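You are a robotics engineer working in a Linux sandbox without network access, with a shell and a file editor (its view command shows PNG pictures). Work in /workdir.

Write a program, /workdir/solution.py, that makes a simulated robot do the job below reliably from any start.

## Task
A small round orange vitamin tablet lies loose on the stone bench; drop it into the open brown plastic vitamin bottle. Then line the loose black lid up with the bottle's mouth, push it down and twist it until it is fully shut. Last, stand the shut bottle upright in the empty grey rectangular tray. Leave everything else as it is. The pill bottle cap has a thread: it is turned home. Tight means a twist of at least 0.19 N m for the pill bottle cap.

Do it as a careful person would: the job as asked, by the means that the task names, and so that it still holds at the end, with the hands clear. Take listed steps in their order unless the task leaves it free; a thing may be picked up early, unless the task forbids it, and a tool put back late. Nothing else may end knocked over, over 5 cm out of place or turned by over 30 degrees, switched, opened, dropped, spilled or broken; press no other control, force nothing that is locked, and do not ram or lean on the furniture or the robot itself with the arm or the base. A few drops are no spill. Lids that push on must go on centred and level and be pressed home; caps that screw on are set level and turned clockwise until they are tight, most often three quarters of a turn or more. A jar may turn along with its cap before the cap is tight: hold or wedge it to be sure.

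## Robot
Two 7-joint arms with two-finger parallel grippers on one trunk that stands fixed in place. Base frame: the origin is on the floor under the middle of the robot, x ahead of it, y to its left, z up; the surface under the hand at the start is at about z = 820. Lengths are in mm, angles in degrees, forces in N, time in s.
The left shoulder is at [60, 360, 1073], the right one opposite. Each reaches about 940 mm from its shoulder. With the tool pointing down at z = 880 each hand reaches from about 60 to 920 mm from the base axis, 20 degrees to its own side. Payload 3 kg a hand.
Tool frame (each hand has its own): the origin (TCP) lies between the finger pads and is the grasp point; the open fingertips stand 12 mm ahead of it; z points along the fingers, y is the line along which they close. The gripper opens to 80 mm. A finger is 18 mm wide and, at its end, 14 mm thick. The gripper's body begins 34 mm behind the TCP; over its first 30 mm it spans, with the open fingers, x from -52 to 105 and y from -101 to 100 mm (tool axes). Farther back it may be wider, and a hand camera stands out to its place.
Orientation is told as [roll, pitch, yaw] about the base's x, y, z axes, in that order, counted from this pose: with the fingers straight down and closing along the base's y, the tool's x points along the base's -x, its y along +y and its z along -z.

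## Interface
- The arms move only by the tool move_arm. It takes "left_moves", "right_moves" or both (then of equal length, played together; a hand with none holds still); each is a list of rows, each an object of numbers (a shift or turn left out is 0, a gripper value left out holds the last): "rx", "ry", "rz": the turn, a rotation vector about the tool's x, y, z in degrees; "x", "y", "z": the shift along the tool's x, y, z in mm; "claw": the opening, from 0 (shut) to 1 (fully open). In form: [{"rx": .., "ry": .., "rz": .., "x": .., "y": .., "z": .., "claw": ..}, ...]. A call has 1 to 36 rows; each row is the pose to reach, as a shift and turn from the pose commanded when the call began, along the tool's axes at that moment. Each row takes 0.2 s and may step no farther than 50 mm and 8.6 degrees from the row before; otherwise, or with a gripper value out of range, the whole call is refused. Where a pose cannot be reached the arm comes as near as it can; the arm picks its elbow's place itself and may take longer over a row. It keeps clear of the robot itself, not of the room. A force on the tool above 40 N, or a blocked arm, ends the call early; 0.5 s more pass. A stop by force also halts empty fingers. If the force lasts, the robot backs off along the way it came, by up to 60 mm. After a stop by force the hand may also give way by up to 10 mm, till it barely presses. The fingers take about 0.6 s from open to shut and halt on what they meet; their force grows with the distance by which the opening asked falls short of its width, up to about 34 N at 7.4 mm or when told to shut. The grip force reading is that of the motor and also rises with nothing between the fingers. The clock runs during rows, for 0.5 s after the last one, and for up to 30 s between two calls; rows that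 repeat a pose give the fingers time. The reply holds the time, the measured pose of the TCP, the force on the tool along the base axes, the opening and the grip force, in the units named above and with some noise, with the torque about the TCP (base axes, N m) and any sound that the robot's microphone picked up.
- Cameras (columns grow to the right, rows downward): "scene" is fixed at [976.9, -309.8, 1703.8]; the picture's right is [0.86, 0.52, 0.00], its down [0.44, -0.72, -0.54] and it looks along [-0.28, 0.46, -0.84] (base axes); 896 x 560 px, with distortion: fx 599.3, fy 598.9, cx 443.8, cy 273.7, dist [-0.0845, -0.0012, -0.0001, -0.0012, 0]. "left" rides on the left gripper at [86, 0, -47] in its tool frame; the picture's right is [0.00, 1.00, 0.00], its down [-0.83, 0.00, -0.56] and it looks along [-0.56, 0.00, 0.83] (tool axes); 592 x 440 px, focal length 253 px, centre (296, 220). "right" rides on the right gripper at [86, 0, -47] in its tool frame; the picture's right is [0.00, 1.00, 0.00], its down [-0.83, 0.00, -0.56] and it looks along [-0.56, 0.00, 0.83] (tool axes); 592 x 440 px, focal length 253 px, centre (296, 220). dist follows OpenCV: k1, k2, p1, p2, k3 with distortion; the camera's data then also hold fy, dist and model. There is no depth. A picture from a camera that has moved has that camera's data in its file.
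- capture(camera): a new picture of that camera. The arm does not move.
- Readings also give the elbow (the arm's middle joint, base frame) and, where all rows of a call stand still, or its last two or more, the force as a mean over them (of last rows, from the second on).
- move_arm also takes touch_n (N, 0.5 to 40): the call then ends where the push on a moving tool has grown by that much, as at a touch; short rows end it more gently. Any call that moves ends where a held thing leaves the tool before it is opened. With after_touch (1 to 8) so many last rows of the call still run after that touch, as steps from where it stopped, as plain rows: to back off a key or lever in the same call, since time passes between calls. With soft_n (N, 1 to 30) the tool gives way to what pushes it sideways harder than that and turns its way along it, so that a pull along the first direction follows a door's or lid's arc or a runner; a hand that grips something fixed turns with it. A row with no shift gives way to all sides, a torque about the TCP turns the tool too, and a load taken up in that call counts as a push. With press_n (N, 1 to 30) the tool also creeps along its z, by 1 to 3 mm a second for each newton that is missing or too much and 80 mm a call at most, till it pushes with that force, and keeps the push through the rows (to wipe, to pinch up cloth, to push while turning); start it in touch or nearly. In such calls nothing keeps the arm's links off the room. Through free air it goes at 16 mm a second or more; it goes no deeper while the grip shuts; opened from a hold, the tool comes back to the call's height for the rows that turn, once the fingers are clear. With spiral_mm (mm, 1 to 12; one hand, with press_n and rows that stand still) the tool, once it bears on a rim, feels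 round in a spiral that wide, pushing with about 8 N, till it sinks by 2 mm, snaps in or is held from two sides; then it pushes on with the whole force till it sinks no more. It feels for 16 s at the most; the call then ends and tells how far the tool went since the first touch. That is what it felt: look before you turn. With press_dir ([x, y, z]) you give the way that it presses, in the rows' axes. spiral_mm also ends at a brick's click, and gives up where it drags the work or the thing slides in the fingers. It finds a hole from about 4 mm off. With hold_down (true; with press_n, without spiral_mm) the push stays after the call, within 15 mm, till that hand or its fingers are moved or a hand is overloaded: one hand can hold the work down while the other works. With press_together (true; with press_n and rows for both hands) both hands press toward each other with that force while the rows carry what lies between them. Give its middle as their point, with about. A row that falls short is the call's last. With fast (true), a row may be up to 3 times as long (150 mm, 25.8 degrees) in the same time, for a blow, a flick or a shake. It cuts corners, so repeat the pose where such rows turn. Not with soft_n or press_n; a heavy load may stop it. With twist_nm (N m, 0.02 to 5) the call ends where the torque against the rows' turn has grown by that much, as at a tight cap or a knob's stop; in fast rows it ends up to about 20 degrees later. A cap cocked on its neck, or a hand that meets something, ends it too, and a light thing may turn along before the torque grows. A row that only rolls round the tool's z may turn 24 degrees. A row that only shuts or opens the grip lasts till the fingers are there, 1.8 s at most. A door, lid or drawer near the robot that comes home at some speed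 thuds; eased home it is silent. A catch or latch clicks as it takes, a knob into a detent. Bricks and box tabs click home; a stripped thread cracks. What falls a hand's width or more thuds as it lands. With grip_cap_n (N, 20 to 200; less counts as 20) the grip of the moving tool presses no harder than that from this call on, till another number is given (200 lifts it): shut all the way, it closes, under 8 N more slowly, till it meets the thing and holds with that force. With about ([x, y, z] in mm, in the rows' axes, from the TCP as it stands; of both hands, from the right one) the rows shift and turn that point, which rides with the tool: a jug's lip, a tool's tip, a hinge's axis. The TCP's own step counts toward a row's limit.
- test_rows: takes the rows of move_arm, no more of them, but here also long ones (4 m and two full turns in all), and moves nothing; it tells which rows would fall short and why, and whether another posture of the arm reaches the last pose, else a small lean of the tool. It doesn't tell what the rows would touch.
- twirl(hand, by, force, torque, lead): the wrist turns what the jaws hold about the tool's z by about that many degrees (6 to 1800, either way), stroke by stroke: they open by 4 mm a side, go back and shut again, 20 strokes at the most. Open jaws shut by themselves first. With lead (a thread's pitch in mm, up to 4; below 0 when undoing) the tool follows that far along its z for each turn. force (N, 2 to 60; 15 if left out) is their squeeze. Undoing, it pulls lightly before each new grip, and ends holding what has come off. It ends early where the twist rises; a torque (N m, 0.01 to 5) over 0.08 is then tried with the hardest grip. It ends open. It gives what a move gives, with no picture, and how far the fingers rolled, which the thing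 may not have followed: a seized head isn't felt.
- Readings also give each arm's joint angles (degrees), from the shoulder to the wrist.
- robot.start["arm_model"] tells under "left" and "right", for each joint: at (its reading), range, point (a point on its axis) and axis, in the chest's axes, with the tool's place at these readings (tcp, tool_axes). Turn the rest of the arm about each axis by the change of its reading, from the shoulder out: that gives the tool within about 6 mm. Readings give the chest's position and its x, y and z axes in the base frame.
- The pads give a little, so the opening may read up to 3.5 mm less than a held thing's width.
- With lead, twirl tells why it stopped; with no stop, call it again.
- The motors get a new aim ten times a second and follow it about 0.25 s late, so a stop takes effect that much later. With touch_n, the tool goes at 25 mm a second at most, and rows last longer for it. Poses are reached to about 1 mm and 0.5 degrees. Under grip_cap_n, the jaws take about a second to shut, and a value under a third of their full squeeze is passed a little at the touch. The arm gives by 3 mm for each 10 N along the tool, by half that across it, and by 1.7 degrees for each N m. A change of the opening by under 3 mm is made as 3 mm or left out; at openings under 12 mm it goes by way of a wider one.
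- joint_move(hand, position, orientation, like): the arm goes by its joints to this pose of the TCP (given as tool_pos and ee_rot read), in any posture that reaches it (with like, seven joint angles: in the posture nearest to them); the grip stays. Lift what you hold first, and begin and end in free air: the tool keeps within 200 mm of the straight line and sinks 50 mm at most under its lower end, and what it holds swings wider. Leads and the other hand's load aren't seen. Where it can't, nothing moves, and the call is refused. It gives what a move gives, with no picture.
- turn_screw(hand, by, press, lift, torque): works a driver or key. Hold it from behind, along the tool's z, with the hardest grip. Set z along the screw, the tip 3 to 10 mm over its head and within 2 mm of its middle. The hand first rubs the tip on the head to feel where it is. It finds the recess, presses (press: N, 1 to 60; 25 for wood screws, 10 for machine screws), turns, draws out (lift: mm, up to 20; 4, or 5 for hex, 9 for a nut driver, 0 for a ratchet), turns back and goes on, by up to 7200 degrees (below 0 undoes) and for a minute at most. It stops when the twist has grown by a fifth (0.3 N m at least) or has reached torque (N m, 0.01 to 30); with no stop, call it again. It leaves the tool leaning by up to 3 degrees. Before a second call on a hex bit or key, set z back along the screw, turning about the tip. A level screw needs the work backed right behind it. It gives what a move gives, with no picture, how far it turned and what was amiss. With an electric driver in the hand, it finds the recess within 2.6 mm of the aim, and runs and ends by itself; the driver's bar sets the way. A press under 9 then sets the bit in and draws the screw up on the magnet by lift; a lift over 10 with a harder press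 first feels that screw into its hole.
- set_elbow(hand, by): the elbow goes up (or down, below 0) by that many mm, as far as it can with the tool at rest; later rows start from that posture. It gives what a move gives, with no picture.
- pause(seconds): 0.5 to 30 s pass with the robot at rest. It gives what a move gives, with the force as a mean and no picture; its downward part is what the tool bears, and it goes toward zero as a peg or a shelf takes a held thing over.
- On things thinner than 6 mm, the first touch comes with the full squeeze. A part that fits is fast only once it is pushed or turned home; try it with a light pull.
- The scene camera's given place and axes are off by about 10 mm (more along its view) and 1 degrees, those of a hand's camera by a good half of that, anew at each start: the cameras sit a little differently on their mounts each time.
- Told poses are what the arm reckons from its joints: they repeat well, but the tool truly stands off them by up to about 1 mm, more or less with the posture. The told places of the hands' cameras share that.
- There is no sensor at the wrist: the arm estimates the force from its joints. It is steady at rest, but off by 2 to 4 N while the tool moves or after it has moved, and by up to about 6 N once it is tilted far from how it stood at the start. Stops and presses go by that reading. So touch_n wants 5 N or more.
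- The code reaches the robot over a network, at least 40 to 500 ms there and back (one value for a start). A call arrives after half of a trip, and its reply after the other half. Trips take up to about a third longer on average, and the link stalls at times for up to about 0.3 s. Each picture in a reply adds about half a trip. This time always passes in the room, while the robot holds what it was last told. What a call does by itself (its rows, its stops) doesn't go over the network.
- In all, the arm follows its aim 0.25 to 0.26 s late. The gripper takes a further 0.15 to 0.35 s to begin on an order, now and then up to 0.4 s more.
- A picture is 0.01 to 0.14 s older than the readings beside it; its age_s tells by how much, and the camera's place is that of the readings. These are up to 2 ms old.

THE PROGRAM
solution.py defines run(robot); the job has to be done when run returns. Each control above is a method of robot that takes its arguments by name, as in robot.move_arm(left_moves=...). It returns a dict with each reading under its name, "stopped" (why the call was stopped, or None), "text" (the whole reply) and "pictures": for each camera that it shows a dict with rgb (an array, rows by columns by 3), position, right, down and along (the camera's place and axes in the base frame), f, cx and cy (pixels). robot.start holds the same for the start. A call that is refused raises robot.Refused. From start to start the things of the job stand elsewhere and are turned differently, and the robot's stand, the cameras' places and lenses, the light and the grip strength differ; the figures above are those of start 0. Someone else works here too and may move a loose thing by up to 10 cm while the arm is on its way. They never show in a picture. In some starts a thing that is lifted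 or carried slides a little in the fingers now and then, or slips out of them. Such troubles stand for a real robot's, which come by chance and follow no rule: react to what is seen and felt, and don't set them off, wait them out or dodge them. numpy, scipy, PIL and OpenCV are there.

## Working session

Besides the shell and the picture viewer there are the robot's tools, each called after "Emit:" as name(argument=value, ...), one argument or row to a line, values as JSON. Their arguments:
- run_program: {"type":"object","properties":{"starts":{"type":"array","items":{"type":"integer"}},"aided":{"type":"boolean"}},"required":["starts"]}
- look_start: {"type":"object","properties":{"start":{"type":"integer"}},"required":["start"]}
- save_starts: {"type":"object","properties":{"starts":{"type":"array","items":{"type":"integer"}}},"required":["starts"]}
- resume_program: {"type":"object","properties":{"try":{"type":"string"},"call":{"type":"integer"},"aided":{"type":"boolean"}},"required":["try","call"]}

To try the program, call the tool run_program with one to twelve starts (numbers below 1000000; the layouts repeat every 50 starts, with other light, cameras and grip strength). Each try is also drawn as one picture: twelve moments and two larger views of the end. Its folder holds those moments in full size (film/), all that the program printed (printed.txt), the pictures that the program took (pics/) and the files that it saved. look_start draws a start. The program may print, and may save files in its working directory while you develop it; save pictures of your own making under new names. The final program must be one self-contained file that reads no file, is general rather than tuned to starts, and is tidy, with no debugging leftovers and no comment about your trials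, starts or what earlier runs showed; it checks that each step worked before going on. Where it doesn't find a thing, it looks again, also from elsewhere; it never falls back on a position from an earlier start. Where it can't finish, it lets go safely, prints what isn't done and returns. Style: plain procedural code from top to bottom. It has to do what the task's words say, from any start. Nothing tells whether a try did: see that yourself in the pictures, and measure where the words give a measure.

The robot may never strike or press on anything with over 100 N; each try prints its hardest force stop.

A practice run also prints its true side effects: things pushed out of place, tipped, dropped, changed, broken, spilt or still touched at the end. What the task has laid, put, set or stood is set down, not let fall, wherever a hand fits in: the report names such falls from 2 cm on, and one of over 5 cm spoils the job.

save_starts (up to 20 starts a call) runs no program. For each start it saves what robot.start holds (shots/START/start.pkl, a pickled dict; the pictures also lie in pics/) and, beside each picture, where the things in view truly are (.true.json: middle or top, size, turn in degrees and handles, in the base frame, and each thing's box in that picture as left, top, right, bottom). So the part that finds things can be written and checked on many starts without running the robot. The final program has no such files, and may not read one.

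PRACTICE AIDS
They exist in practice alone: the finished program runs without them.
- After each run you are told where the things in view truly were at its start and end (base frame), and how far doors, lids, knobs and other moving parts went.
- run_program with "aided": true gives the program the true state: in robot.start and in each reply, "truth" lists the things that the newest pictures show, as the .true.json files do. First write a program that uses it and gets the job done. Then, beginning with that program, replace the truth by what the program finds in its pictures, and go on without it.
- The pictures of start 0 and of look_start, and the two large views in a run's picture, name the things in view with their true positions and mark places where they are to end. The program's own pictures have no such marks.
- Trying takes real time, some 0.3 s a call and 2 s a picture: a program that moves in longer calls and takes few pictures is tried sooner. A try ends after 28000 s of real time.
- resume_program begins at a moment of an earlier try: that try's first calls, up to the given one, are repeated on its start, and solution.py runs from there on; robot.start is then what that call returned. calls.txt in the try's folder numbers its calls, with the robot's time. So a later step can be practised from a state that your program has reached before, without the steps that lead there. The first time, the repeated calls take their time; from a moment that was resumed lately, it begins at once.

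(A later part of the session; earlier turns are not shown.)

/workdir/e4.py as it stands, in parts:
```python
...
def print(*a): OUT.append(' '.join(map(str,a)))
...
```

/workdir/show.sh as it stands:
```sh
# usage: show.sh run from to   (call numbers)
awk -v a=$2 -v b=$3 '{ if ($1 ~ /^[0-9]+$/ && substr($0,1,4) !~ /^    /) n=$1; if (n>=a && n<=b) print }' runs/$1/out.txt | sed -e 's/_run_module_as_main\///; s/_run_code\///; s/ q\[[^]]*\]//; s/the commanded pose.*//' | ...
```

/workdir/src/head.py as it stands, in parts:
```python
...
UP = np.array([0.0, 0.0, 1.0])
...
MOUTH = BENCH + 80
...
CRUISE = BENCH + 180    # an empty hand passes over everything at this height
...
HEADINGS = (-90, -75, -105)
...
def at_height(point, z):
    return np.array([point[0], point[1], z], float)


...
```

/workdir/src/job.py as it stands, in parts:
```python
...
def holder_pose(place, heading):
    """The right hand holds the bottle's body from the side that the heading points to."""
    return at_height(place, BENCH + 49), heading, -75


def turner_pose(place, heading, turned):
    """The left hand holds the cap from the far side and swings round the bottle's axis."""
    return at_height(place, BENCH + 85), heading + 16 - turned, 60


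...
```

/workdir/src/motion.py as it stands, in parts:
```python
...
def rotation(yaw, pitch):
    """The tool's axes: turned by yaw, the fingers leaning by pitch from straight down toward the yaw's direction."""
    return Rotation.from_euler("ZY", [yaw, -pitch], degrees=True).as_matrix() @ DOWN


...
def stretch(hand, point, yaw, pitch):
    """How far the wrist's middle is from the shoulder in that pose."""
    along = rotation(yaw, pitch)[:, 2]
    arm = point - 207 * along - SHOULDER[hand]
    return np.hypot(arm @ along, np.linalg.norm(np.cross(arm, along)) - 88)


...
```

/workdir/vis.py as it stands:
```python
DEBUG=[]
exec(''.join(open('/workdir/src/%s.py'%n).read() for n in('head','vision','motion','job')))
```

```bash
cd /workdir && cat src/vision.py
```

```text
# ---------------------------------------------------------------- cameras

def colour_maps(rgb):
    """For each pixel, how well it fits the colours of the things."""
    red, green, blue = cv2.split(cv2.GaussianBlur(rgb, (0, 0), 0.8))
    dark, warm = ramp(green, 0.7, 0.45), ramp((red - green) / (red + green), 0.06, 0.16)
    orange = ramp((red - blue) / (red + blue), 0.2, 0.36) * ramp(red, 0.28, 0.48) * ramp(green / red, 0.9, 0.8)
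    return {"dark": dark, "black": dark * (1 - warm), "brown": dark * warm, "orange": orange}


def make_view(picture, hand, pose, gap):
    """A hand camera's picture, scaled so that the bench is about white, with its geometry."""
    rgb = picture["rgb"].astype(np.float32) + 4
    rgb /= np.median(rgb[:280].reshape(-1, 3), axis=0)
    lens = np.array([[picture["f"], 0, picture["cx"]],
                     [0, picture.get("fy", picture["f"]), picture["cy"]], [0, 0, 1]])
    if "dist" in picture:
        rgb = np.maximum(cv2.undistort(rgb, lens, np.array(picture["dist"], float)), 0.01)
    axes = np.array([picture["right"], picture["down"], picture["along"]]).T
    view = {"hand": hand, "rgb": rgb, "lens": lens, "pose": pose, "gap": gap, **colour_maps(rgb),
            "place": np.array(picture["position"], float), "axes": Rotation.from_matrix(axes).as_matrix()}
    mask_fingers(view)
    return view


def mask_fingers(view, margin=2):
    """Marks the pixels that show the room and not the hand's own fingers."""
    view["open"] = np.zeros(view["rgb"].shape[:2], np.uint8)
    view["open"][3:-3, 3:-3] = 1
    point, axes = view["pose"]
    inner = view["gap"] / 2 - margin - 1
    for side in (-1, 1):
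        corners = [(x * (9 + margin), side * y, z) for x in (-1, 1)
                   for y, z in ((inner, 12 + margin), (inner + 17 + 2 * margin, 12 + margin),
                                (inner - 6, -30), (inner + 50, -30))]
        mask_out(view, point + np.array(corners) @ axes.T)


def mask_out(view, points):
    cv2.fillConvexPoly(view["open"], cv2.convexHull(project(view, points).round().astype(np.int32)), 0)


def camera(view, error=None):
    """The camera's true place and axes, given the error of its mount."""
    error = mount[view["hand"]] if error is None else error
    return (view["place"] + view["axes"] @ error[:3],
            view["axes"] @ Rotation.from_rotvec(error[3:], degrees=True).as_matrix())


def project(view, points):
    place, axes = camera(view)
    rays = (points - place) @ axes @ view["lens"].T
    return rays[..., :2] / np.maximum(rays[..., 2:], 5)


def onto_bench(view, pixels, error):
    place, axes = camera(view, error)
    rays = np.c_[pixels, np.ones(len(pixels))] @ np.linalg.inv(view["lens"]).T @ axes.T
    return place[:2] + rays[:, :2] * (BENCH - place[2]) / rays[:, 2:]


def top_view(view, image, z, cell=1):
    """The image laid onto the level plane at z, and where that is seen steeply enough."""
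    place, axes = camera(view)
    x, y = MAP_CORNER - place[:2]
    warp = view["lens"] @ axes.T @ np.array([[0, cell, x], [cell, 0, y], [0, 0, z - place[2]]])
    rows, columns = MAP_SIZE // cell
    i, j = np.ogrid[:rows, :columns]
    steep = (x + i * cell) ** 2 + (y + j * cell) ** 2 < (2.2 * (place[2] - z)) ** 2
    ahead = warp[2, 0] * j + warp[2, 1] * i + warp[2, 2] > 5
    laid, seen = (cv2.warpPerspective(layer, warp, (columns, rows), borderMode=cv2.BORDER_REPLICATE,
                                      flags=cv2.INTER_LINEAR | cv2.WARP_INVERSE_MAP)
                  for layer in (image, view["open"]))
    return laid, (seen > 0) & steep & ahead


def speckles(view):
    """The bench's grain from above, free of light and shade."""
    laid, seen = top_view(view, np.log(view["rgb"].mean(2)), BENCH)
    return np.clip(cv2.GaussianBlur(laid, (0, 0), 1.2) - cv2.GaussianBlur(laid, (0, 0), 4), -0.08, 0.08), seen


def match_speckles(views, reach):
    """For each pair of views, the pixels that show the same patches of the bench."""
    grains = [speckles(view) for view in views]
    half, wide = 20, 20 + reach
    matches = []
    for a, b in itertools.combinations(range(len(views)), 2):
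        shared = cv2.erode((grains[a][1] & grains[b][1]).astype(np.uint8), np.ones((2 * half, 2 * half)))
        pairs = []
        for i, j in itertools.product(*(range(wide, size - wide - 1, 30) for size in MAP_SIZE)):
            if not shared[i, j]:
                continue
            score = cv2.matchTemplate(grains[b][0][i - wide:i + wide + 1, j - wide:j + wide + 1],
                                      grains[a][0][i - half:i + half + 1, j - half:j + half + 1],
                                      cv2.TM_CCOEFF_NORMED)
            k, m = np.unravel_index(score.argmax(), score.shape)
            if score[k, m] > 0.7 and min(k, m) > 0 and max(k, m) < 2 * reach:
                pairs.append([[i, j, BENCH], [i + k - reach + peak(*score[k - 1:k + 2, m]),
                                              j + m - reach + peak(*score[k, m - 1:m + 2]), BENCH]])
        if len(pairs) > 3:
            points = np.array(pairs) + at_height(MAP_CORNER, 0)
            matches.append((views[a], project(views[a], points[:, 0]), views[b], project(views[b], points[:, 1])))
    return matches


def calibrate(hand, views):
    """Finds the camera's mount error that makes the bench's grain agree in all views."""
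    def mismatch(error):
        gaps = [(onto_bench(a, in_a, error) - onto_bench(b, in_b, error)).ravel() for a, in_a, b, in_b in matches]
        return np.concatenate(gaps + [error * [0.1, 0.1, 0.1, 1, 1, 1]])

    for reach, margin in ((36, 9), (5, 3)):
        for view in views:
            mask_fingers(view, margin)
        matches = match_speckles(views, reach)
        rough = least_squares(mismatch, mount[hand], loss="soft_l1").x
        mount[hand] = least_squares(mismatch, rough, loss="cauchy", f_scale=0.5).x
    left_over = np.abs(mismatch(mount[hand]))
    return len(left_over) > 150 and np.median(left_over) < 0.8


def height_map(views):
    """How high things may stand on each 4 mm cell: space is free along rays that end on bare bench."""
    grains, plain = [], []
    for view in views:
        grain, seen = speckles(view)
        shade = cv2.GaussianBlur(np.log(top_view(view, view["rgb"][..., 2], BENCH)[0]), (0, 0), 3)
        grains.append(grain)
        plain.append(seen & (shade > -1) & (cv2.morphologyEx(shade, cv2.MORPH_GRADIENT, np.ones((13, 13))) < 0.5))
    power = [cv2.blur(grain * grain, (25, 25)) + 1e-6 for grain in grains]
    bare = [np.zeros(MAP_SIZE, bool) for _ in views]
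    for a, b in itertools.combinations(range(len(views)), 2):
        if np.linalg.norm(views[a]["place"] - views[b]["place"]) > 80:
            alike = cv2.blur(grains[a] * grains[b], (25, 25)) > 0.62 * np.sqrt(power[a] * power[b])
            bare[a] |= alike & plain[a] & plain[b]
            bare[b] |= alike & plain[a] & plain[b]
    bare = [(cv2.blur(cells.astype(np.float32), (29, 29))[::4, ::4] > 0.8).astype(np.uint8) for cells in bare]
    filled = np.ones(bare[0].shape, bool)
    heights = np.zeros(bare[0].shape)
    for height in range(0, 130, 10):
        for view, cells in zip(views, bare):
            place = camera(view)[0]
            scale = (place[2] - BENCH) / (place[2] - BENCH - height)
            i, j = (place[:2] - MAP_CORNER) / 4 * (1 - scale)
            filled &= cv2.warpAffine(cells, np.array([[scale, 0, j], [0, scale, i]]), cells.shape[::-1],
                                     flags=cv2.INTER_NEAREST | cv2.WARP_INVERSE_MAP) == 0
        heights[filled] = height + 10
    share = (heights == 0).mean(1)
    front = np.argmax(share > 0.5 * share.max())
    heights[:front + 4] = 0
    return heights, MAP_CORNER[0] + 4 * front


# ---------------------------------------------------------------- finding things

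def solid(shape, foot, axis=UP):
    """Points on the rings of each part of a round thing."""
    across = np.cross(axis, [0.6, 0.64, 0.48])
    across /= np.linalg.norm(across)
    ring = unit(np.arange(0, 360, 5)).T @ np.array([across, np.cross(axis, across)])
    return [np.vstack([foot + height * axis + radius * ring for height, radius in part]) for part in shape]


def outline(view, parts):
    """A solid's visible outline and its whole length. Rows: pixel, outward normal, two points and share between."""
    pixels = project(view, np.vstack(parts)).astype(np.float32)
    firsts = np.cumsum([0] + [len(part) for part in parts])
    hulls = [a + cv2.convexHull(pixels[a:b], returnPoints=False)[:, 0] for a, b in zip(firsts, firsts[1:])]
    rows = []
    for hull in hulls:
        others = [pixels[other] for other in hulls if other is not hull]
        sides = pixels[np.roll(hull, -1)] - pixels[hull]
        lengths = np.linalg.norm(sides, axis=1) + 1e-6
        run = np.cumsum(lengths)
        marks = np.arange(0, run[-1], max(2, run[-1] / 120))
        i = np.minimum(np.searchsorted(run, marks), len(run) - 1)
        shares = 1 - (run[i] - marks) / lengths[i]
        rows += [row for row in np.c_[pixels[hull[i]] + sides[i] * shares[:, None],
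                                      sides[i, ::-1] * [1, -1] / lengths[i, None], hull[i], np.roll(hull, -1)[i], shares]
                 if all(cv2.pointPolygonTest(other, tuple(row[:2]), True) < -1 for other in others)]
    rows = np.array(rows).reshape(-1, 7)
    return rows[map_coordinates(view["open"], [rows[:, 1], rows[:, 0]], order=0) > 0], len(rows)


def find_edges(view, parts, reach):
    """The outline's rows, moved to where the picture steps from dark to bright in blue near them."""
    rows, count = outline(view, parts)
    steps = np.arange(-reach - 2, reach + 2.1, 0.5)
    probes = rows[:, None, :2] + rows[:, None, 2:4] * steps[:, None]
    level = map_coordinates(view["rgb"][..., 2], [probes[..., 1], probes[..., 0]], order=1, mode="nearest")
    slope = gaussian_filter1d(level, 1.6, axis=1, order=1)
    i, k = np.arange(len(rows)), 4 + (slope * (1 - 0.4 * (steps / reach) ** 2))[:, 4:-4].argmax(1)
    shift = steps[k] + 0.5 * np.clip(peak(slope[i, k - 1], slope[i, k], slope[i, k + 1]), -1, 1)
    rows[:, :2] += rows[:, 2:4] * shift[:, None]
    return rows[level[i, k - 4] < 0.78 * level[i, k + 4]], len(rows), count


def edge_gaps(view, parts, edges):
    """How many pixels each edge lies outside its point of the solid's outline."""
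    first, second = project(view, np.vstack(parts))[edges[:, 4:6].T.astype(int)]
    return ((edges[:, :2] - first - (second - first) * edges[:, 6:]) * edges[:, 2:4]).sum(1)


def fit_solid(views, build, guess, reaches):
    """Fits the numbers that build() makes a solid from; also tells the share of its outline that is borne out."""
    def misfit(numbers):
        parts = build(numbers)
        gaps = [edge_gaps(view, parts, edges) for view, (edges, _, _) in zip(views, found)]
        return np.concatenate(gaps + [0.02 * (numbers - guess)])

    guess = numbers = np.array(guess, float)
    for reach in (*reaches, 0):
        parts = build(numbers)
        spans = [max(2.5, reach * view["lens"][0, 0] / np.linalg.norm(parts[0].mean(0) - view["place"]))
                 for view in views]
        found = [find_edges(view, parts, span) for view, span in zip(views, spans)]
        numbers = numbers + least_squares(lambda step: misfit(numbers + step), 0 * numbers, loss="cauchy",
                                          f_scale=np.mean(spans) / 5, max_nfev=12, xtol=1e-3).x
    shown = max(sum(visible for _, visible, _ in found), 0.55 * min(count for _, _, count in found), 1)
    return numbers, (np.abs(misfit(numbers)[:-len(guess)]) < 1.1).sum() / shown


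def disc(radius):
    cells = cv2.getStructuringElement(cv2.MORPH_ELLIPSE, (2 * radius + 1, 2 * radius + 1)).astype(np.float32)
    return cells / cells.sum()


def patches(views, colour, z, radius, near, within):
    """The likeliest places of a round patch of that colour at height z."""
    total = weight = 0
    for view in views:
        laid, seen = top_view(view, view[colour], z, 2)
        total, weight = total + laid * seen, weight + seen.astype(np.float32)
    inner, outer = (cv2.filter2D(total, -1, disc(r)) / (cv2.filter2D(weight, -1, disc(r)) + 0.1)
                    for r in (round(radius / 2), round(radius * 1.1)))
    score = inner - outer
    x, y = MAP_CORNER[:, None, None] + 2 * np.indices(score.shape)
    score[(np.hypot(x - near[0], y - near[1]) > within) | (x < room["front"] - 25)] = 0
    i, j = np.nonzero((score > 0.12) & (score == cv2.dilate(score, np.ones((11, 11)))))
    return [np.array([x[i[k], j[k]], y[i[k], j[k]]]) for k in np.argsort(-score[i, j])[:8]]


def silhouette(view, parts):
    inside = np.zeros_like(view["open"])
    for part in parts:
        cv2.fillConvexPoly(inside, cv2.convexHull(project(view, part).round().astype(np.int32)), 1)
    return inside & view["open"] > 0


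def colour_share(views, colour, parts):
    """How much of the solid's picture has that colour."""
    return np.concatenate([view[colour][silhouette(view, parts)] for view in views] + [[0]]).mean()


def showing(views, point):
    """The views that show a point from fairly near."""
    return [view for view in views if distance(view["place"], point) < max(2.2 * (view["place"][2] - point[2]), 230)
            and map_coordinates(view["open"], project(view, point)[::-1, None], order=0)[0]]


def shape_of(name):
    return CAPPED_BOTTLE if name == "bottle" and "cap on" in done else SHAPES[name]


def radius_of(name):
    return max(radius for part in shape_of(name) for _, radius in part)


def height_of(name):
    return shape_of(name)[-1][-1][0]


def outside_tray(points, tray):
    """How far points lie outside the tray's rim; below 0 inside it."""
    axes = np.array([unit(tray[2]), unit(tray[2] + 90)])
    return (np.abs((points[..., :2] - tray[:2]) @ axes.T) - TRAY_HALF).max(-1)


def floor_at(place):
    return TRAY_FLOOR if "tray" in known and outside_tray(place[:2], known["tray"]) < 0 else BENCH


def is_lying(place):
    """A place is (x, y); a fallen thing's also has its heading from foot to top, and its rise if it leans."""
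    return len(place) > 2


def is_leaning(place):
    return len(place) > 3


def foot_and_axis(name, place):
    if not is_lying(place):
        return at_height(place, floor_at(place)), UP
    level, rise = unit(sum(place[3:]))
    axis = at_height(level * unit(place[2]), rise)
    middle = at_height(place, floor_at(place) + abs(level) * radius_of(name) + abs(rise) * height_of(name) / 2)
    return middle - axis * height_of(name) / 2, axis


def placed(name, place):
    return solid(shape_of(name), *foot_and_axis(name, place))


def brown_cover(views, place):
    """How well a fallen bottle's body covers the brown in the views, with something dark at its top end."""
    body, top = placed("bottle", place)
    cover = 0
    for view in views:
        inside = silhouette(view, [body[::3]])
        beyond = silhouette(view, [top[::3]]) & ~inside
        cover += (view["brown"][inside] - 0.15).sum() + 0.4 * (view["dark"][beyond] - 0.7).sum()
    return cover


def fallen_guesses(name, views, places, near):
    """The likeliest ways that a thing lies about these places; near the tray's rim the bottle may lean on it."""
    guesses = [np.append(place, heading + sum(near[2:3])) for place in places for heading in range(0, 360, 45)]
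    if name != "bottle":
        return guesses
    guesses.sort(key=lambda guess: -brown_cover(showing(views, at_height(guess, BENCH)), guess))
    better = []
    for guess in guesses[:4]:
        some = showing(views, at_height(guess, BENCH))
        leans = "tray" in known and abs(outside_tray(guess[:2], known["tray"])) < 50
        for turn, rise in itertools.product((0, 180), ([], [40], [-40]) if leans else ([],)):
            start = np.append(guess + [0, 0, turn], rise)
            simplex = start + 12 * np.eye(len(start) + 1, len(start), -1)
            better.append(minimize(lambda place: -brown_cover(some, place), start, method="Nelder-Mead",
                                   options={"initial_simplex": simplex, "xatol": 1, "fatol": np.inf}))
    better.sort(key=lambda result: result.fun * (1 - 0.04 * len(result.x)))
    return [near] * is_lying(near) + [result.x for result in better[:8]]


def find_round(name, views, near, within, lying):
    """By how much the best fit of the tablet, the cap or the bottle passes muster, and its place or None."""
    colour, least_colour, least_share = {"tablet": ("orange", 0.35, 0.75), "cap": ("black", 0.5, 0.7),
                                         "bottle": ("brown", 0.07 if "cap on" in done else 0.2, 0.42)}[name]
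    z = BENCH + (radius_of(name) if lying else min(height_of(name) - 2, 55))
    reaches = {("cap", True): (16, 12, 6, 3), ("bottle", False): (12, 6, 3)}.get((name, lying), (6, 3))
    places = [np.array(near[:2], float)] + patches(views, colour, z, radius_of(name), near, within)
    if name == "bottle":
        places += patches(views, "dark", z if lying else MOUTH, 17, near, within)
    margin, best = 0, None
    for guess in fallen_guesses(name, views, places, near) if lying else places:
        some = showing(views, at_height(guess, z))
        needs = 0 if guess is near and is_leaning(near) else least_colour  # seen end on, the cap hides the body
        if not some or colour_share(some, colour, placed(name, guess)) < needs / 2:
            continue
        found, share = fit_solid(some, lambda numbers: placed(name, numbers), guess, reaches)
        DEBUG.append((name, found.round(1), round(share, 2), round(colour_share(some, colour, placed(name, found)), 2), len(some), guess.round()))
        if is_leaning(found) and not 20 < abs(found[3]) < 75:
            continue
        share += 0.15 * (distance(found, near) < 4)
        if share - least_share > margin and colour_share(some, colour, placed(name, found)) >= needs:
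            margin, best = share - least_share, found
    return margin, best


def along_rim(layer, heading, side):
    """For each place of the tray's middle, the mean of a map of 2 mm cells along one of the tray's four sides."""
    rows, columns = layer.shape
    layer = np.pad(layer.astype(np.float32), 66)
    marks = (unit(heading + 90 * side) * TRAY_HALF[side % 2]
             + np.outer(np.linspace(-0.9, 0.9, 14), unit(heading + 90 * side + 90)) * TRAY_HALF[1 - side % 2])
    return sum(layer[i:i + rows, j:j + columns] for i, j in (marks / 2 + 66).round().astype(int)) / len(marks)


def find_tray(views, near, within):
    """The tray's middle and heading, from the thin bright line of its rim; or None."""
    total = weight = 0
    for view in views:
        laid, seen = top_view(view, np.log(view["rgb"].mean(2)), TRAY_RIM)
        laid = cv2.GaussianBlur(laid, (0, 0), 1.6)
        bends = np.array([cv2.Sobel(laid, -1, dx, dy)[::2, ::2] for dx, dy in ((0, 2), (1, 1), (2, 0))])
        seen = cv2.erode(seen.astype(np.uint8), np.ones((7, 7)))[::2, ::2]
        total, weight = total + seen * bends / (np.linalg.norm(bends, axis=0) + 0.03), weight + seen
    bends = total / np.maximum(weight, 1)
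    cells = MAP_CORNER[:, None, None] + 2 * np.indices(weight.shape)
    away = distance(cells, near)
    best, best_score = None, 0.25
    for heading in np.arange(0, 180, 1.5):
        ridges = [np.tensordot(-np.float32([x * x, 2 * x * y, y * y]), bends, 1)
                  for x, y in (unit(heading), unit(heading + 90))]
        score = np.clip([along_rim(ridges[side % 2], heading, side) for side in range(4)], 0, 0.45).mean(0)
        if len(near) == 3 and abs((heading - near[2] + 90) % 180 - 90) < 2:
            # Where the tray was before, the hidden part of its rim does not count against it.
            shown = np.mean([along_rim(weight > 0, heading, side) for side in range(4)], 0)
            score[away < 4] /= np.maximum(shown[away < 4], 0.3)
        i, j = np.unravel_index((score * (away < within)).argmax(), score.shape)
        DEBUG.append(("tray", *cells[:, i, j], heading, score[i, j]))
        if score[i, j] > best_score:
            best, best_score = np.append(cells[:, i, j], heading), score[i, j]
    return best


def is_upturned(view, place):
    """Whether the cap lies open side up: its far inner wall is then much darker than its near rim."""
    away = unit(bearing(place - view["place"][:2]) + np.arange(-60, 61, 5)).T
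    top = np.full(len(away), floor_at(place) + height_of("cap"))
    wall, rim = (map_coordinates(view["rgb"].mean(2), project(view, np.c_[place + radius * away, top]).T[::-1], order=1)
                 for radius in (13, -17.2))
    return np.median(wall) < 0.55 * np.median(rim)


def find(name, views, near=(0, 0), within=1e4):
    """Looks for a thing in all the views together, then in each alone; in doubt, also as if it had been tipped."""
    for group in [views] + [[view] for view in reversed(views) if len(views) > 1]:
        if name == "tray":
            place = find_tray(group, near, within)
        else:
            margin, place = find_round(name, group, near, within, is_lying(near))
            if margin < 0.2 and name != "tablet":
                tipped_margin, tipped_place = find_round(name, group, near, within, not is_lying(near))
                place = tipped_place if tipped_margin > margin + 0.05 else place
        if place is not None:
            return place
    return None
```

```bash
cd /workdir && cat t20.py; sh show.sh 035_start164 120 175 200 | grep -v "^            " | head -90
```

```text
from vis import *
for h in HEADINGS:
    print(h)
    for y in (-220,-150,-80,0,40):
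        row=[]
        for x in (620,680,720,750,765):
            p,yaw,pitch=holder_pose(np.array([x,y]),h); al=rotation(yaw,pitch)[:,2]
            a=[*at_height(p-90*al,CRUISE),yaw+25,-15]; b=[*(p-90*al+60*UP),yaw,pitch]
            q,ty,tp=turner_pose(np.array([x,y]),h,0)
            row.append('%3d/%3d/%3d'%(max(stretch('right',w[:3],*w[3:]) for w in np.linspace(a,b,6)),max(stretch('left',*turner_pose(np.array([x,y]),h,t)) for t in (0,36)),stretch('left',at_height([x,y],MOUTH+65),0,0)))
        print(y,row)
120  195.8 tighten_cap/withdraw l [736.9, 39.6, 1000.0] [-87.  60.] F[-0.3, 0.1, 0.1] w64.3 g0.1 
121  198.3 tighten_cap/withdraw l [737.2, 40.2, 1010.1] [-87.  -0.] F[-0.2, -1.0, 0.9] w64.3 g0.2 
122  199.6 tighten_cap/travel l [740.9, 110.2, 999.5] [-74.  -0.] F[1.0, -1.1, 0.4] w64.3 g0.1 
123  200.9 tighten_cap/let_go/set_jaws r [740.3, -20.5, 869.3] [-90. -75.] F[-3.8, 2.8, -0.9] w51.9 g0.2 
124  202.4 tighten_cap/let_go r [740.6, -20.3, 864.2] [-90. -75.] F[-4.0, 2.0, 1.0] w51.9 g0.0 
125  203.8 tighten_cap/let_go/set_jaws r [740.6, -20.3, 864.2] [-90. -75.] F[-4.1, 2.2, 1.0] w63.8 g0.1 
126  205.5 tighten_cap/withdraw/back_off r [740.5, -88.2, 882.5] [-90. -75.] F[-4.4, 2.3, -1.2] w63.8 g0.1 
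127  206.8 tighten_cap/withdraw r [739.9, -87.9, 943.0] [-90. -75.] F[-3.7, 2.6, -1.6] w63.8 g0.0 
128  210.3 tighten_cap/withdraw r [740.2, -88.4, 1009.9] [-65.  -0.] F[-1.0, -0.3, 0.6] w63.8 g0.0 
129  213.3 look_into_tray/park/travel r [478.9, -379.0, 1120.6] [-0.  0.] F[-0.6, 1.2, 1.1] w79.9 g0.2 
130  216.2 stand_in_tray/look_into_tray/travel l [653.5, 367.5, 1038.4] [ 1. -0.] F[1.1, -0.8, 0.3] w79.9 g0.1 
131 view 26 left
        find tray in 1 -> [724.  366.   34.5]
132  220.7 pick/home_in/travel l [741.8, -19.7, 999.6] [-14.   0.] F[0.8, -1.1, 0.7] w64.0 g0.1 
133  222.5 pick/home_in/travel l [740.9, -21.0, 994.0] [-15.   0.] F[0.9, -0.4, 0.4] w64.0 g0.1 
134 view 27 left
        find bottle in 1 -> [744.4 -19.7]
135  224.3 pick/home_in/travel l [744.5, -19.6, 939.4] [-14.   0.] F[1.0, -1.1, 0.3] w64.0 g0.1 
136 view 28 left
        find bottle in 1 -> [744.2 -19.7]
137  227.3 stand_in_tray/pick/close_on l [744.6, -19.3, 898.5] [-14.  -0.] F[0.2, -0.2, 0.8] w64.0 g0.1 
138  229.6 close_on/grasp/set_jaws l [744.6, -19.3, 898.6] [-14.  -0.] F[0.3, -0.2, 0.8] w36.7 g18.2 
139  230.9 stand_in_tray/carry_low/carry l [744.0, -19.3, 913.2] [-14.  -0.] F[-0.3, -0.9, -0.8] w36.7 g18.1 
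140  232.6 stand_in_tray/carry_low/carry l [737.9, 99.5, 913.4] [-14.  -0.] F[0.6, -0.6, 0.5] w18.8 g0.1 ['stopped in row 6 (left hand): the held thing left the tool; 
>>> Setback: the bottle slipped out of the fingers
141  234.1 free_hands/withdraw/set_jaws l [738.0, 99.4, 913.4] [-14.  -0.] F[0.6, -0.6, 0.3] w43.8 g0.0 
142  235.6 free_hands/withdraw/back_off l [738.2, 99.2, 958.0] [-14.  -0.] F[0.4, -0.9, 0.2] w43.8 g0.0 
143  236.9 free_hands/withdraw l [737.6, 98.9, 1017.9] [-14.  -0.] F[-0.2, -1.3, 0.5] w43.8 g0.0 
144  239.9 free_hands/park/travel l [480.1, 379.9, 1119.6] [0. 0.] F[0.6, -0.9, -0.2] w79.8 g0.0 
145  241.6 sweep/travel l [600.1, 430.4, 1099.0] [ 20. -10.] F[0.2, -0.2, -0.5] w79.8 g0.1 
146 view 29 left
147  244.5 sweep/travel l [700.0, 329.5, 1031.1] [80.  0.] F[0.3, -1.6, 0.9] w79.8 g0.0 
148 view 30 left
149  247.8 sweep/travel l [689.6, 260.3, 1161.2] [0. 0.] F[-0.1, -0.7, 0.0] w79.8 g0.1 
150 view 31 left
151  251.2 sweep/travel l [701.2, 229.6, 1029.3] [-80.   0.] F[0.4, -0.8, 1.7] w79.8 g0.1 
152 view 32 left
153  254.3 sweep/travel l [640.1, 99.8, 1100.0] [-20. -15.] F[-0.2, -0.7, 0.4] w79.8 g0.0 
154 view 33 left
155  257.2 sweep/park/travel l [478.3, 379.3, 1117.6] [-0.  0.] F[-0.3, -1.2, 0.5] w79.8 g0.1 
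156  258.3 sweep/park/travel l [480.0, 379.7, 1120.2] [ 0. -0.] F[0.0, -1.3, 0.6] w79.8 g0.1 
157  260.1 sweep/travel r [600.5, -429.4, 1099.9] [-20. -10.] F[-0.5, -0.7, 0.4] w79.9 g0.1 
158 view 34 right
159  263.1 sweep/travel r [700.2, -330.1, 1030.0] [-80.   0.] F[0.8, -0.3, 0.7] w79.9 g0.0 
160 view 35 right
161  266.4 sweep/travel r [688.8, -260.8, 1160.5] [0. 0.] F[-0.3, -0.3, 0.7] w79.9 g0.1 
162 view 36 right
163  269.7 sweep/travel r [700.4, -230.8, 1029.5] [80. -0.] F[0.2, -0.1, 1.4] w79.9 g0.1 
164 view 37 right
165  272.9 sweep/travel r [639.3, -99.5, 1100.0] [ 20. -15.] F[0.9, -1.5, 1.1] w79.9 g0.0 
166 view 38 right
        find tray in 10 -> [724.  368.   34.5]
        find bottle in 10 -> [829.3  84.8  83.9]
>>> Setback: the bottle has fallen where it is out of reach
167  278.7 free_hands/park/travel r [480.0, -379.9, 1121.2] [0. 0.] F[1.1, 0.3, 1.8] w79.9 g0.0 
168  280.5 sweep/travel l [599.4, 430.2, 1099.9] [ 20. -10.] F[0.0, -1.5, 1.4] w79.8 g0.1 
169 view 39 left
170  283.5 sweep/travel l [701.0, 329.7, 1030.3] [80. -0.] F[0.4, -0.5, 0.0] w79.8 g0.1 
171 view 40 left
172  286.8 sweep/travel l [689.9, 259.8, 1160.4] [-0. -0.] F[0.3, -1.2, 0.5] w79.8 g0.0 
173 view 41 left
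174  290.2 sweep/travel l [700.3, 229.7, 1030.1] [-80.  -0.] F[0.5, 0.0, 0.6] w79.8 g0.1 
175 view 42 left
```

```bash
cd /workdir && grep -n "fell short" -B14 runs/035_start163/out.txt | cut -c1-220 | sed -e 's/_run_module_as_main\///; s/_run_code\///' | head -40
```

```text
162-101  157.9 tighten_cap/twist_home l [648.7, -109.5, 906.5] [-89.  60.] F[-5.5, -4.5, 17.1] w36.2 g32.1 q[-17  66  63  99  12  16 -89] 
163-        twist 15 0.1
164-102  158.9 tighten_cap/twist_home l [648.8, -109.3, 906.4] [-92.  60.] F[-7.7, -0.9, 19.0] w36.2 g32.4 q[-17  67  63  98  11  20 -90] 
165-        twist 18 0.23
166-103  159.9 tighten_cap/twist_home l [649.0, -109.6, 906.3] [-94.  60.] F[-8.6, -1.3, 20.3] w36.2 g32.1 q[-17  68  63  96  10  23 -91] 
167-        twist 21 0.4
168-104  160.9 tighten_cap/twist_home l [648.2, -110.4, 906.1] [-98.  60.] F[-9.1, -2.0, 24.3] w36.2 g31.9 q[-16  68  62  94   9  28 -91] 
169-        twist 24 0.58
170-105  161.9 tighten_cap/twist_home l [648.5, -110.5, 905.9] [-101.   60.] F[-11.7, -1.3, 26.8] w36.2 g31.7 q[-16  68  62  92   8  32 -92] 
171-        twist 27 0.6
172-106  162.9 tighten_cap/twist_home l [649.4, -109.4, 905.4] [-104.   60.] F[-13.2, -2.6, 28.6] w36.1 g32.2 q[-15  69  62  89   7  36 -94] 
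173-        twist 30 0.49
174-107  165.2 tighten_cap/twist_home/set_jaws l [649.0, -110.6, 905.5] [-104.   60.] F[0.6, -1.0, -0.9] w64.2 g0.1 q[-15  69  62  90   7  35 -94] 
175-108  166.8 tighten_cap/withdraw/back_off l [668.3, -47.7, 927.4] [-105.   60.] F[-0.7, -2.7, -1.7] w64.2 g0.0 q[-23  66  63  91   8  43 -94] 
176:>>> Setback: the left hand fell short of where it was sent
```

```bash
cd /workdir && cat > /tmp/t.py <<'E'
import sys; sys.path.insert(0,'/workdir')
from vis import *
for h in HEADINGS:
  for xy in ((758,12),(750,-80),(720,0),(740,-20)):
    p,yaw,pitch=holder_pose(np.array(xy),h); al=rotation(yaw,pitch)[:,2]
    a=[*at_height(p-90*al,CRUISE),yaw+25,-15]; b=[*(p-90*al+60*UP),yaw,pitch]
    print(h,xy,[int(stretch('right',w[:3],*w[3:])) for w in np.linspace(a,b,6)], int(stretch('right',p,yaw,pitch)), 'L',[int(stretch('left',*turner_pose(np.array(xy),h,t))) for t in (0,36)], int(stretch('left',at_height(xy,MOUTH+65),0,0)), 'withdraw', int(stretch('right',at_height(p-70*al,CRUISE+10),yaw+25,0)))
E
python3 /tmp/t.py; grep -n "fell short" -B4 runs/035_start160/out.txt | cut -c1-260 | sed -e 's/_run_module_as_main\///; s/_run_code\///' | head -12
```

```text
-90 (758, 12) [682, 676, 664, 649, 633, 619] 650 L [600, 695] 698 withdraw 688
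-90 (750, -80) [652, 651, 643, 632, 618, 605] 624 L [628, 713] 737 withdraw 650
-90 (720, 0) [643, 636, 625, 610, 594, 580] 611 L [568, 661] 671 withdraw 650
-90 (740, -20) [656, 651, 641, 626, 611, 597] 625 L [594, 685] 698 withdraw 660
-75 (758, 12) [719, 724, 723, 716, 705, 693] 697 L [579, 649] 698 withdraw 705
-75 (750, -80) [689, 699, 702, 699, 691, 681] 674 L [613, 670] 737 withdraw 667
-75 (720, 0) [680, 685, 683, 676, 666, 654] 658 L [550, 616] 671 withdraw 666
-75 (740, -20) [693, 699, 699, 693, 684, 672] 673 L [576, 641] 698 withdraw 677
-105 (758, 12) [647, 630, 609, 588, 569, 555] 614 L [633, 743] 698 withdraw 673
-105 (750, -80) [616, 603, 586, 567, 549, 535] 582 L [656, 761] 737 withdraw 634
-105 (720, 0) [608, 590, 569, 548, 529, 516] 575 L [600, 709] 671 withdraw 635
-105 (740, -20) [621, 604, 585, 564, 545, 531] 588 L [625, 734] 698 withdraw 645
114- 73  136.7 tighten_cap/travel l [725.2, 138.4, 1000.1] [-59.   0.] F[0.5, 0.7, 0.0] w63.7 g0.1 q[  4  32  18  85 -10  65 -35] 
115- 74  140.2 tighten_cap/travel r [766.0, -77.9, 999.9] [-50. -15.] F[-0.3, -2.0, -2.6] w79.9 g0.1 q[15 51  6 50  9 84 68] 
116- 75  141.5 tighten_cap/travel r [780.2, -71.5, 999.8] [-50. -15.] F[0.8, -1.5, -3.2] w79.9 g0.1 q[16 64  6 28  8 94 69] 
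117- 76  142.6 tighten_cap r [778.8, -71.6, 997.5] [-51. -18.] F[-1.4, 0.3, -2.4] w79.9 g0.1 q[15 65  7 27 10 94 70] ['right hand out of reach, approached as far as the arm can: row 1 (row 1: the arm is stretched; short by 3.0 mm 
118:>>> Setback: the right hand fell short of where it was sent
--
155-105  199.7 tighten_cap/travel l [724.8, 139.0, 1000.4] [-59.  -0.] F[0.3, 0.0, 0.3] w63.7 g0.0 q[  2  32  21  85 -12  65 -34] 
156-106  203.1 tighten_cap/travel r [766.2, -78.3, 1000.9] [-50. -15.] F[0.2, -1.5, -3.3] w79.9 g0.1 q[20 51 -3 51 16 84 65] 
157-107  204.6 tighten_cap/travel r [779.3, -72.7, 999.0] [-50. -15.] F[1.2, -0.7, -3.1] w79.9 g0.1 q[18 66 -1 23 14 96 69] 
158-108  205.7 tighten_cap r [779.3, -72.7, 999.1] [-50. -15.] F[1.2, -0.7, -3.2] w79.9 g0.0 q[18 66 -1 23 14 96 69] ['right hand out of reach, approached as far as the arm can: row 1 (row 1: the arm is stretched; short by 4.0 mm 
159:>>> Setback: the right hand fell short of where it was sent
--
```

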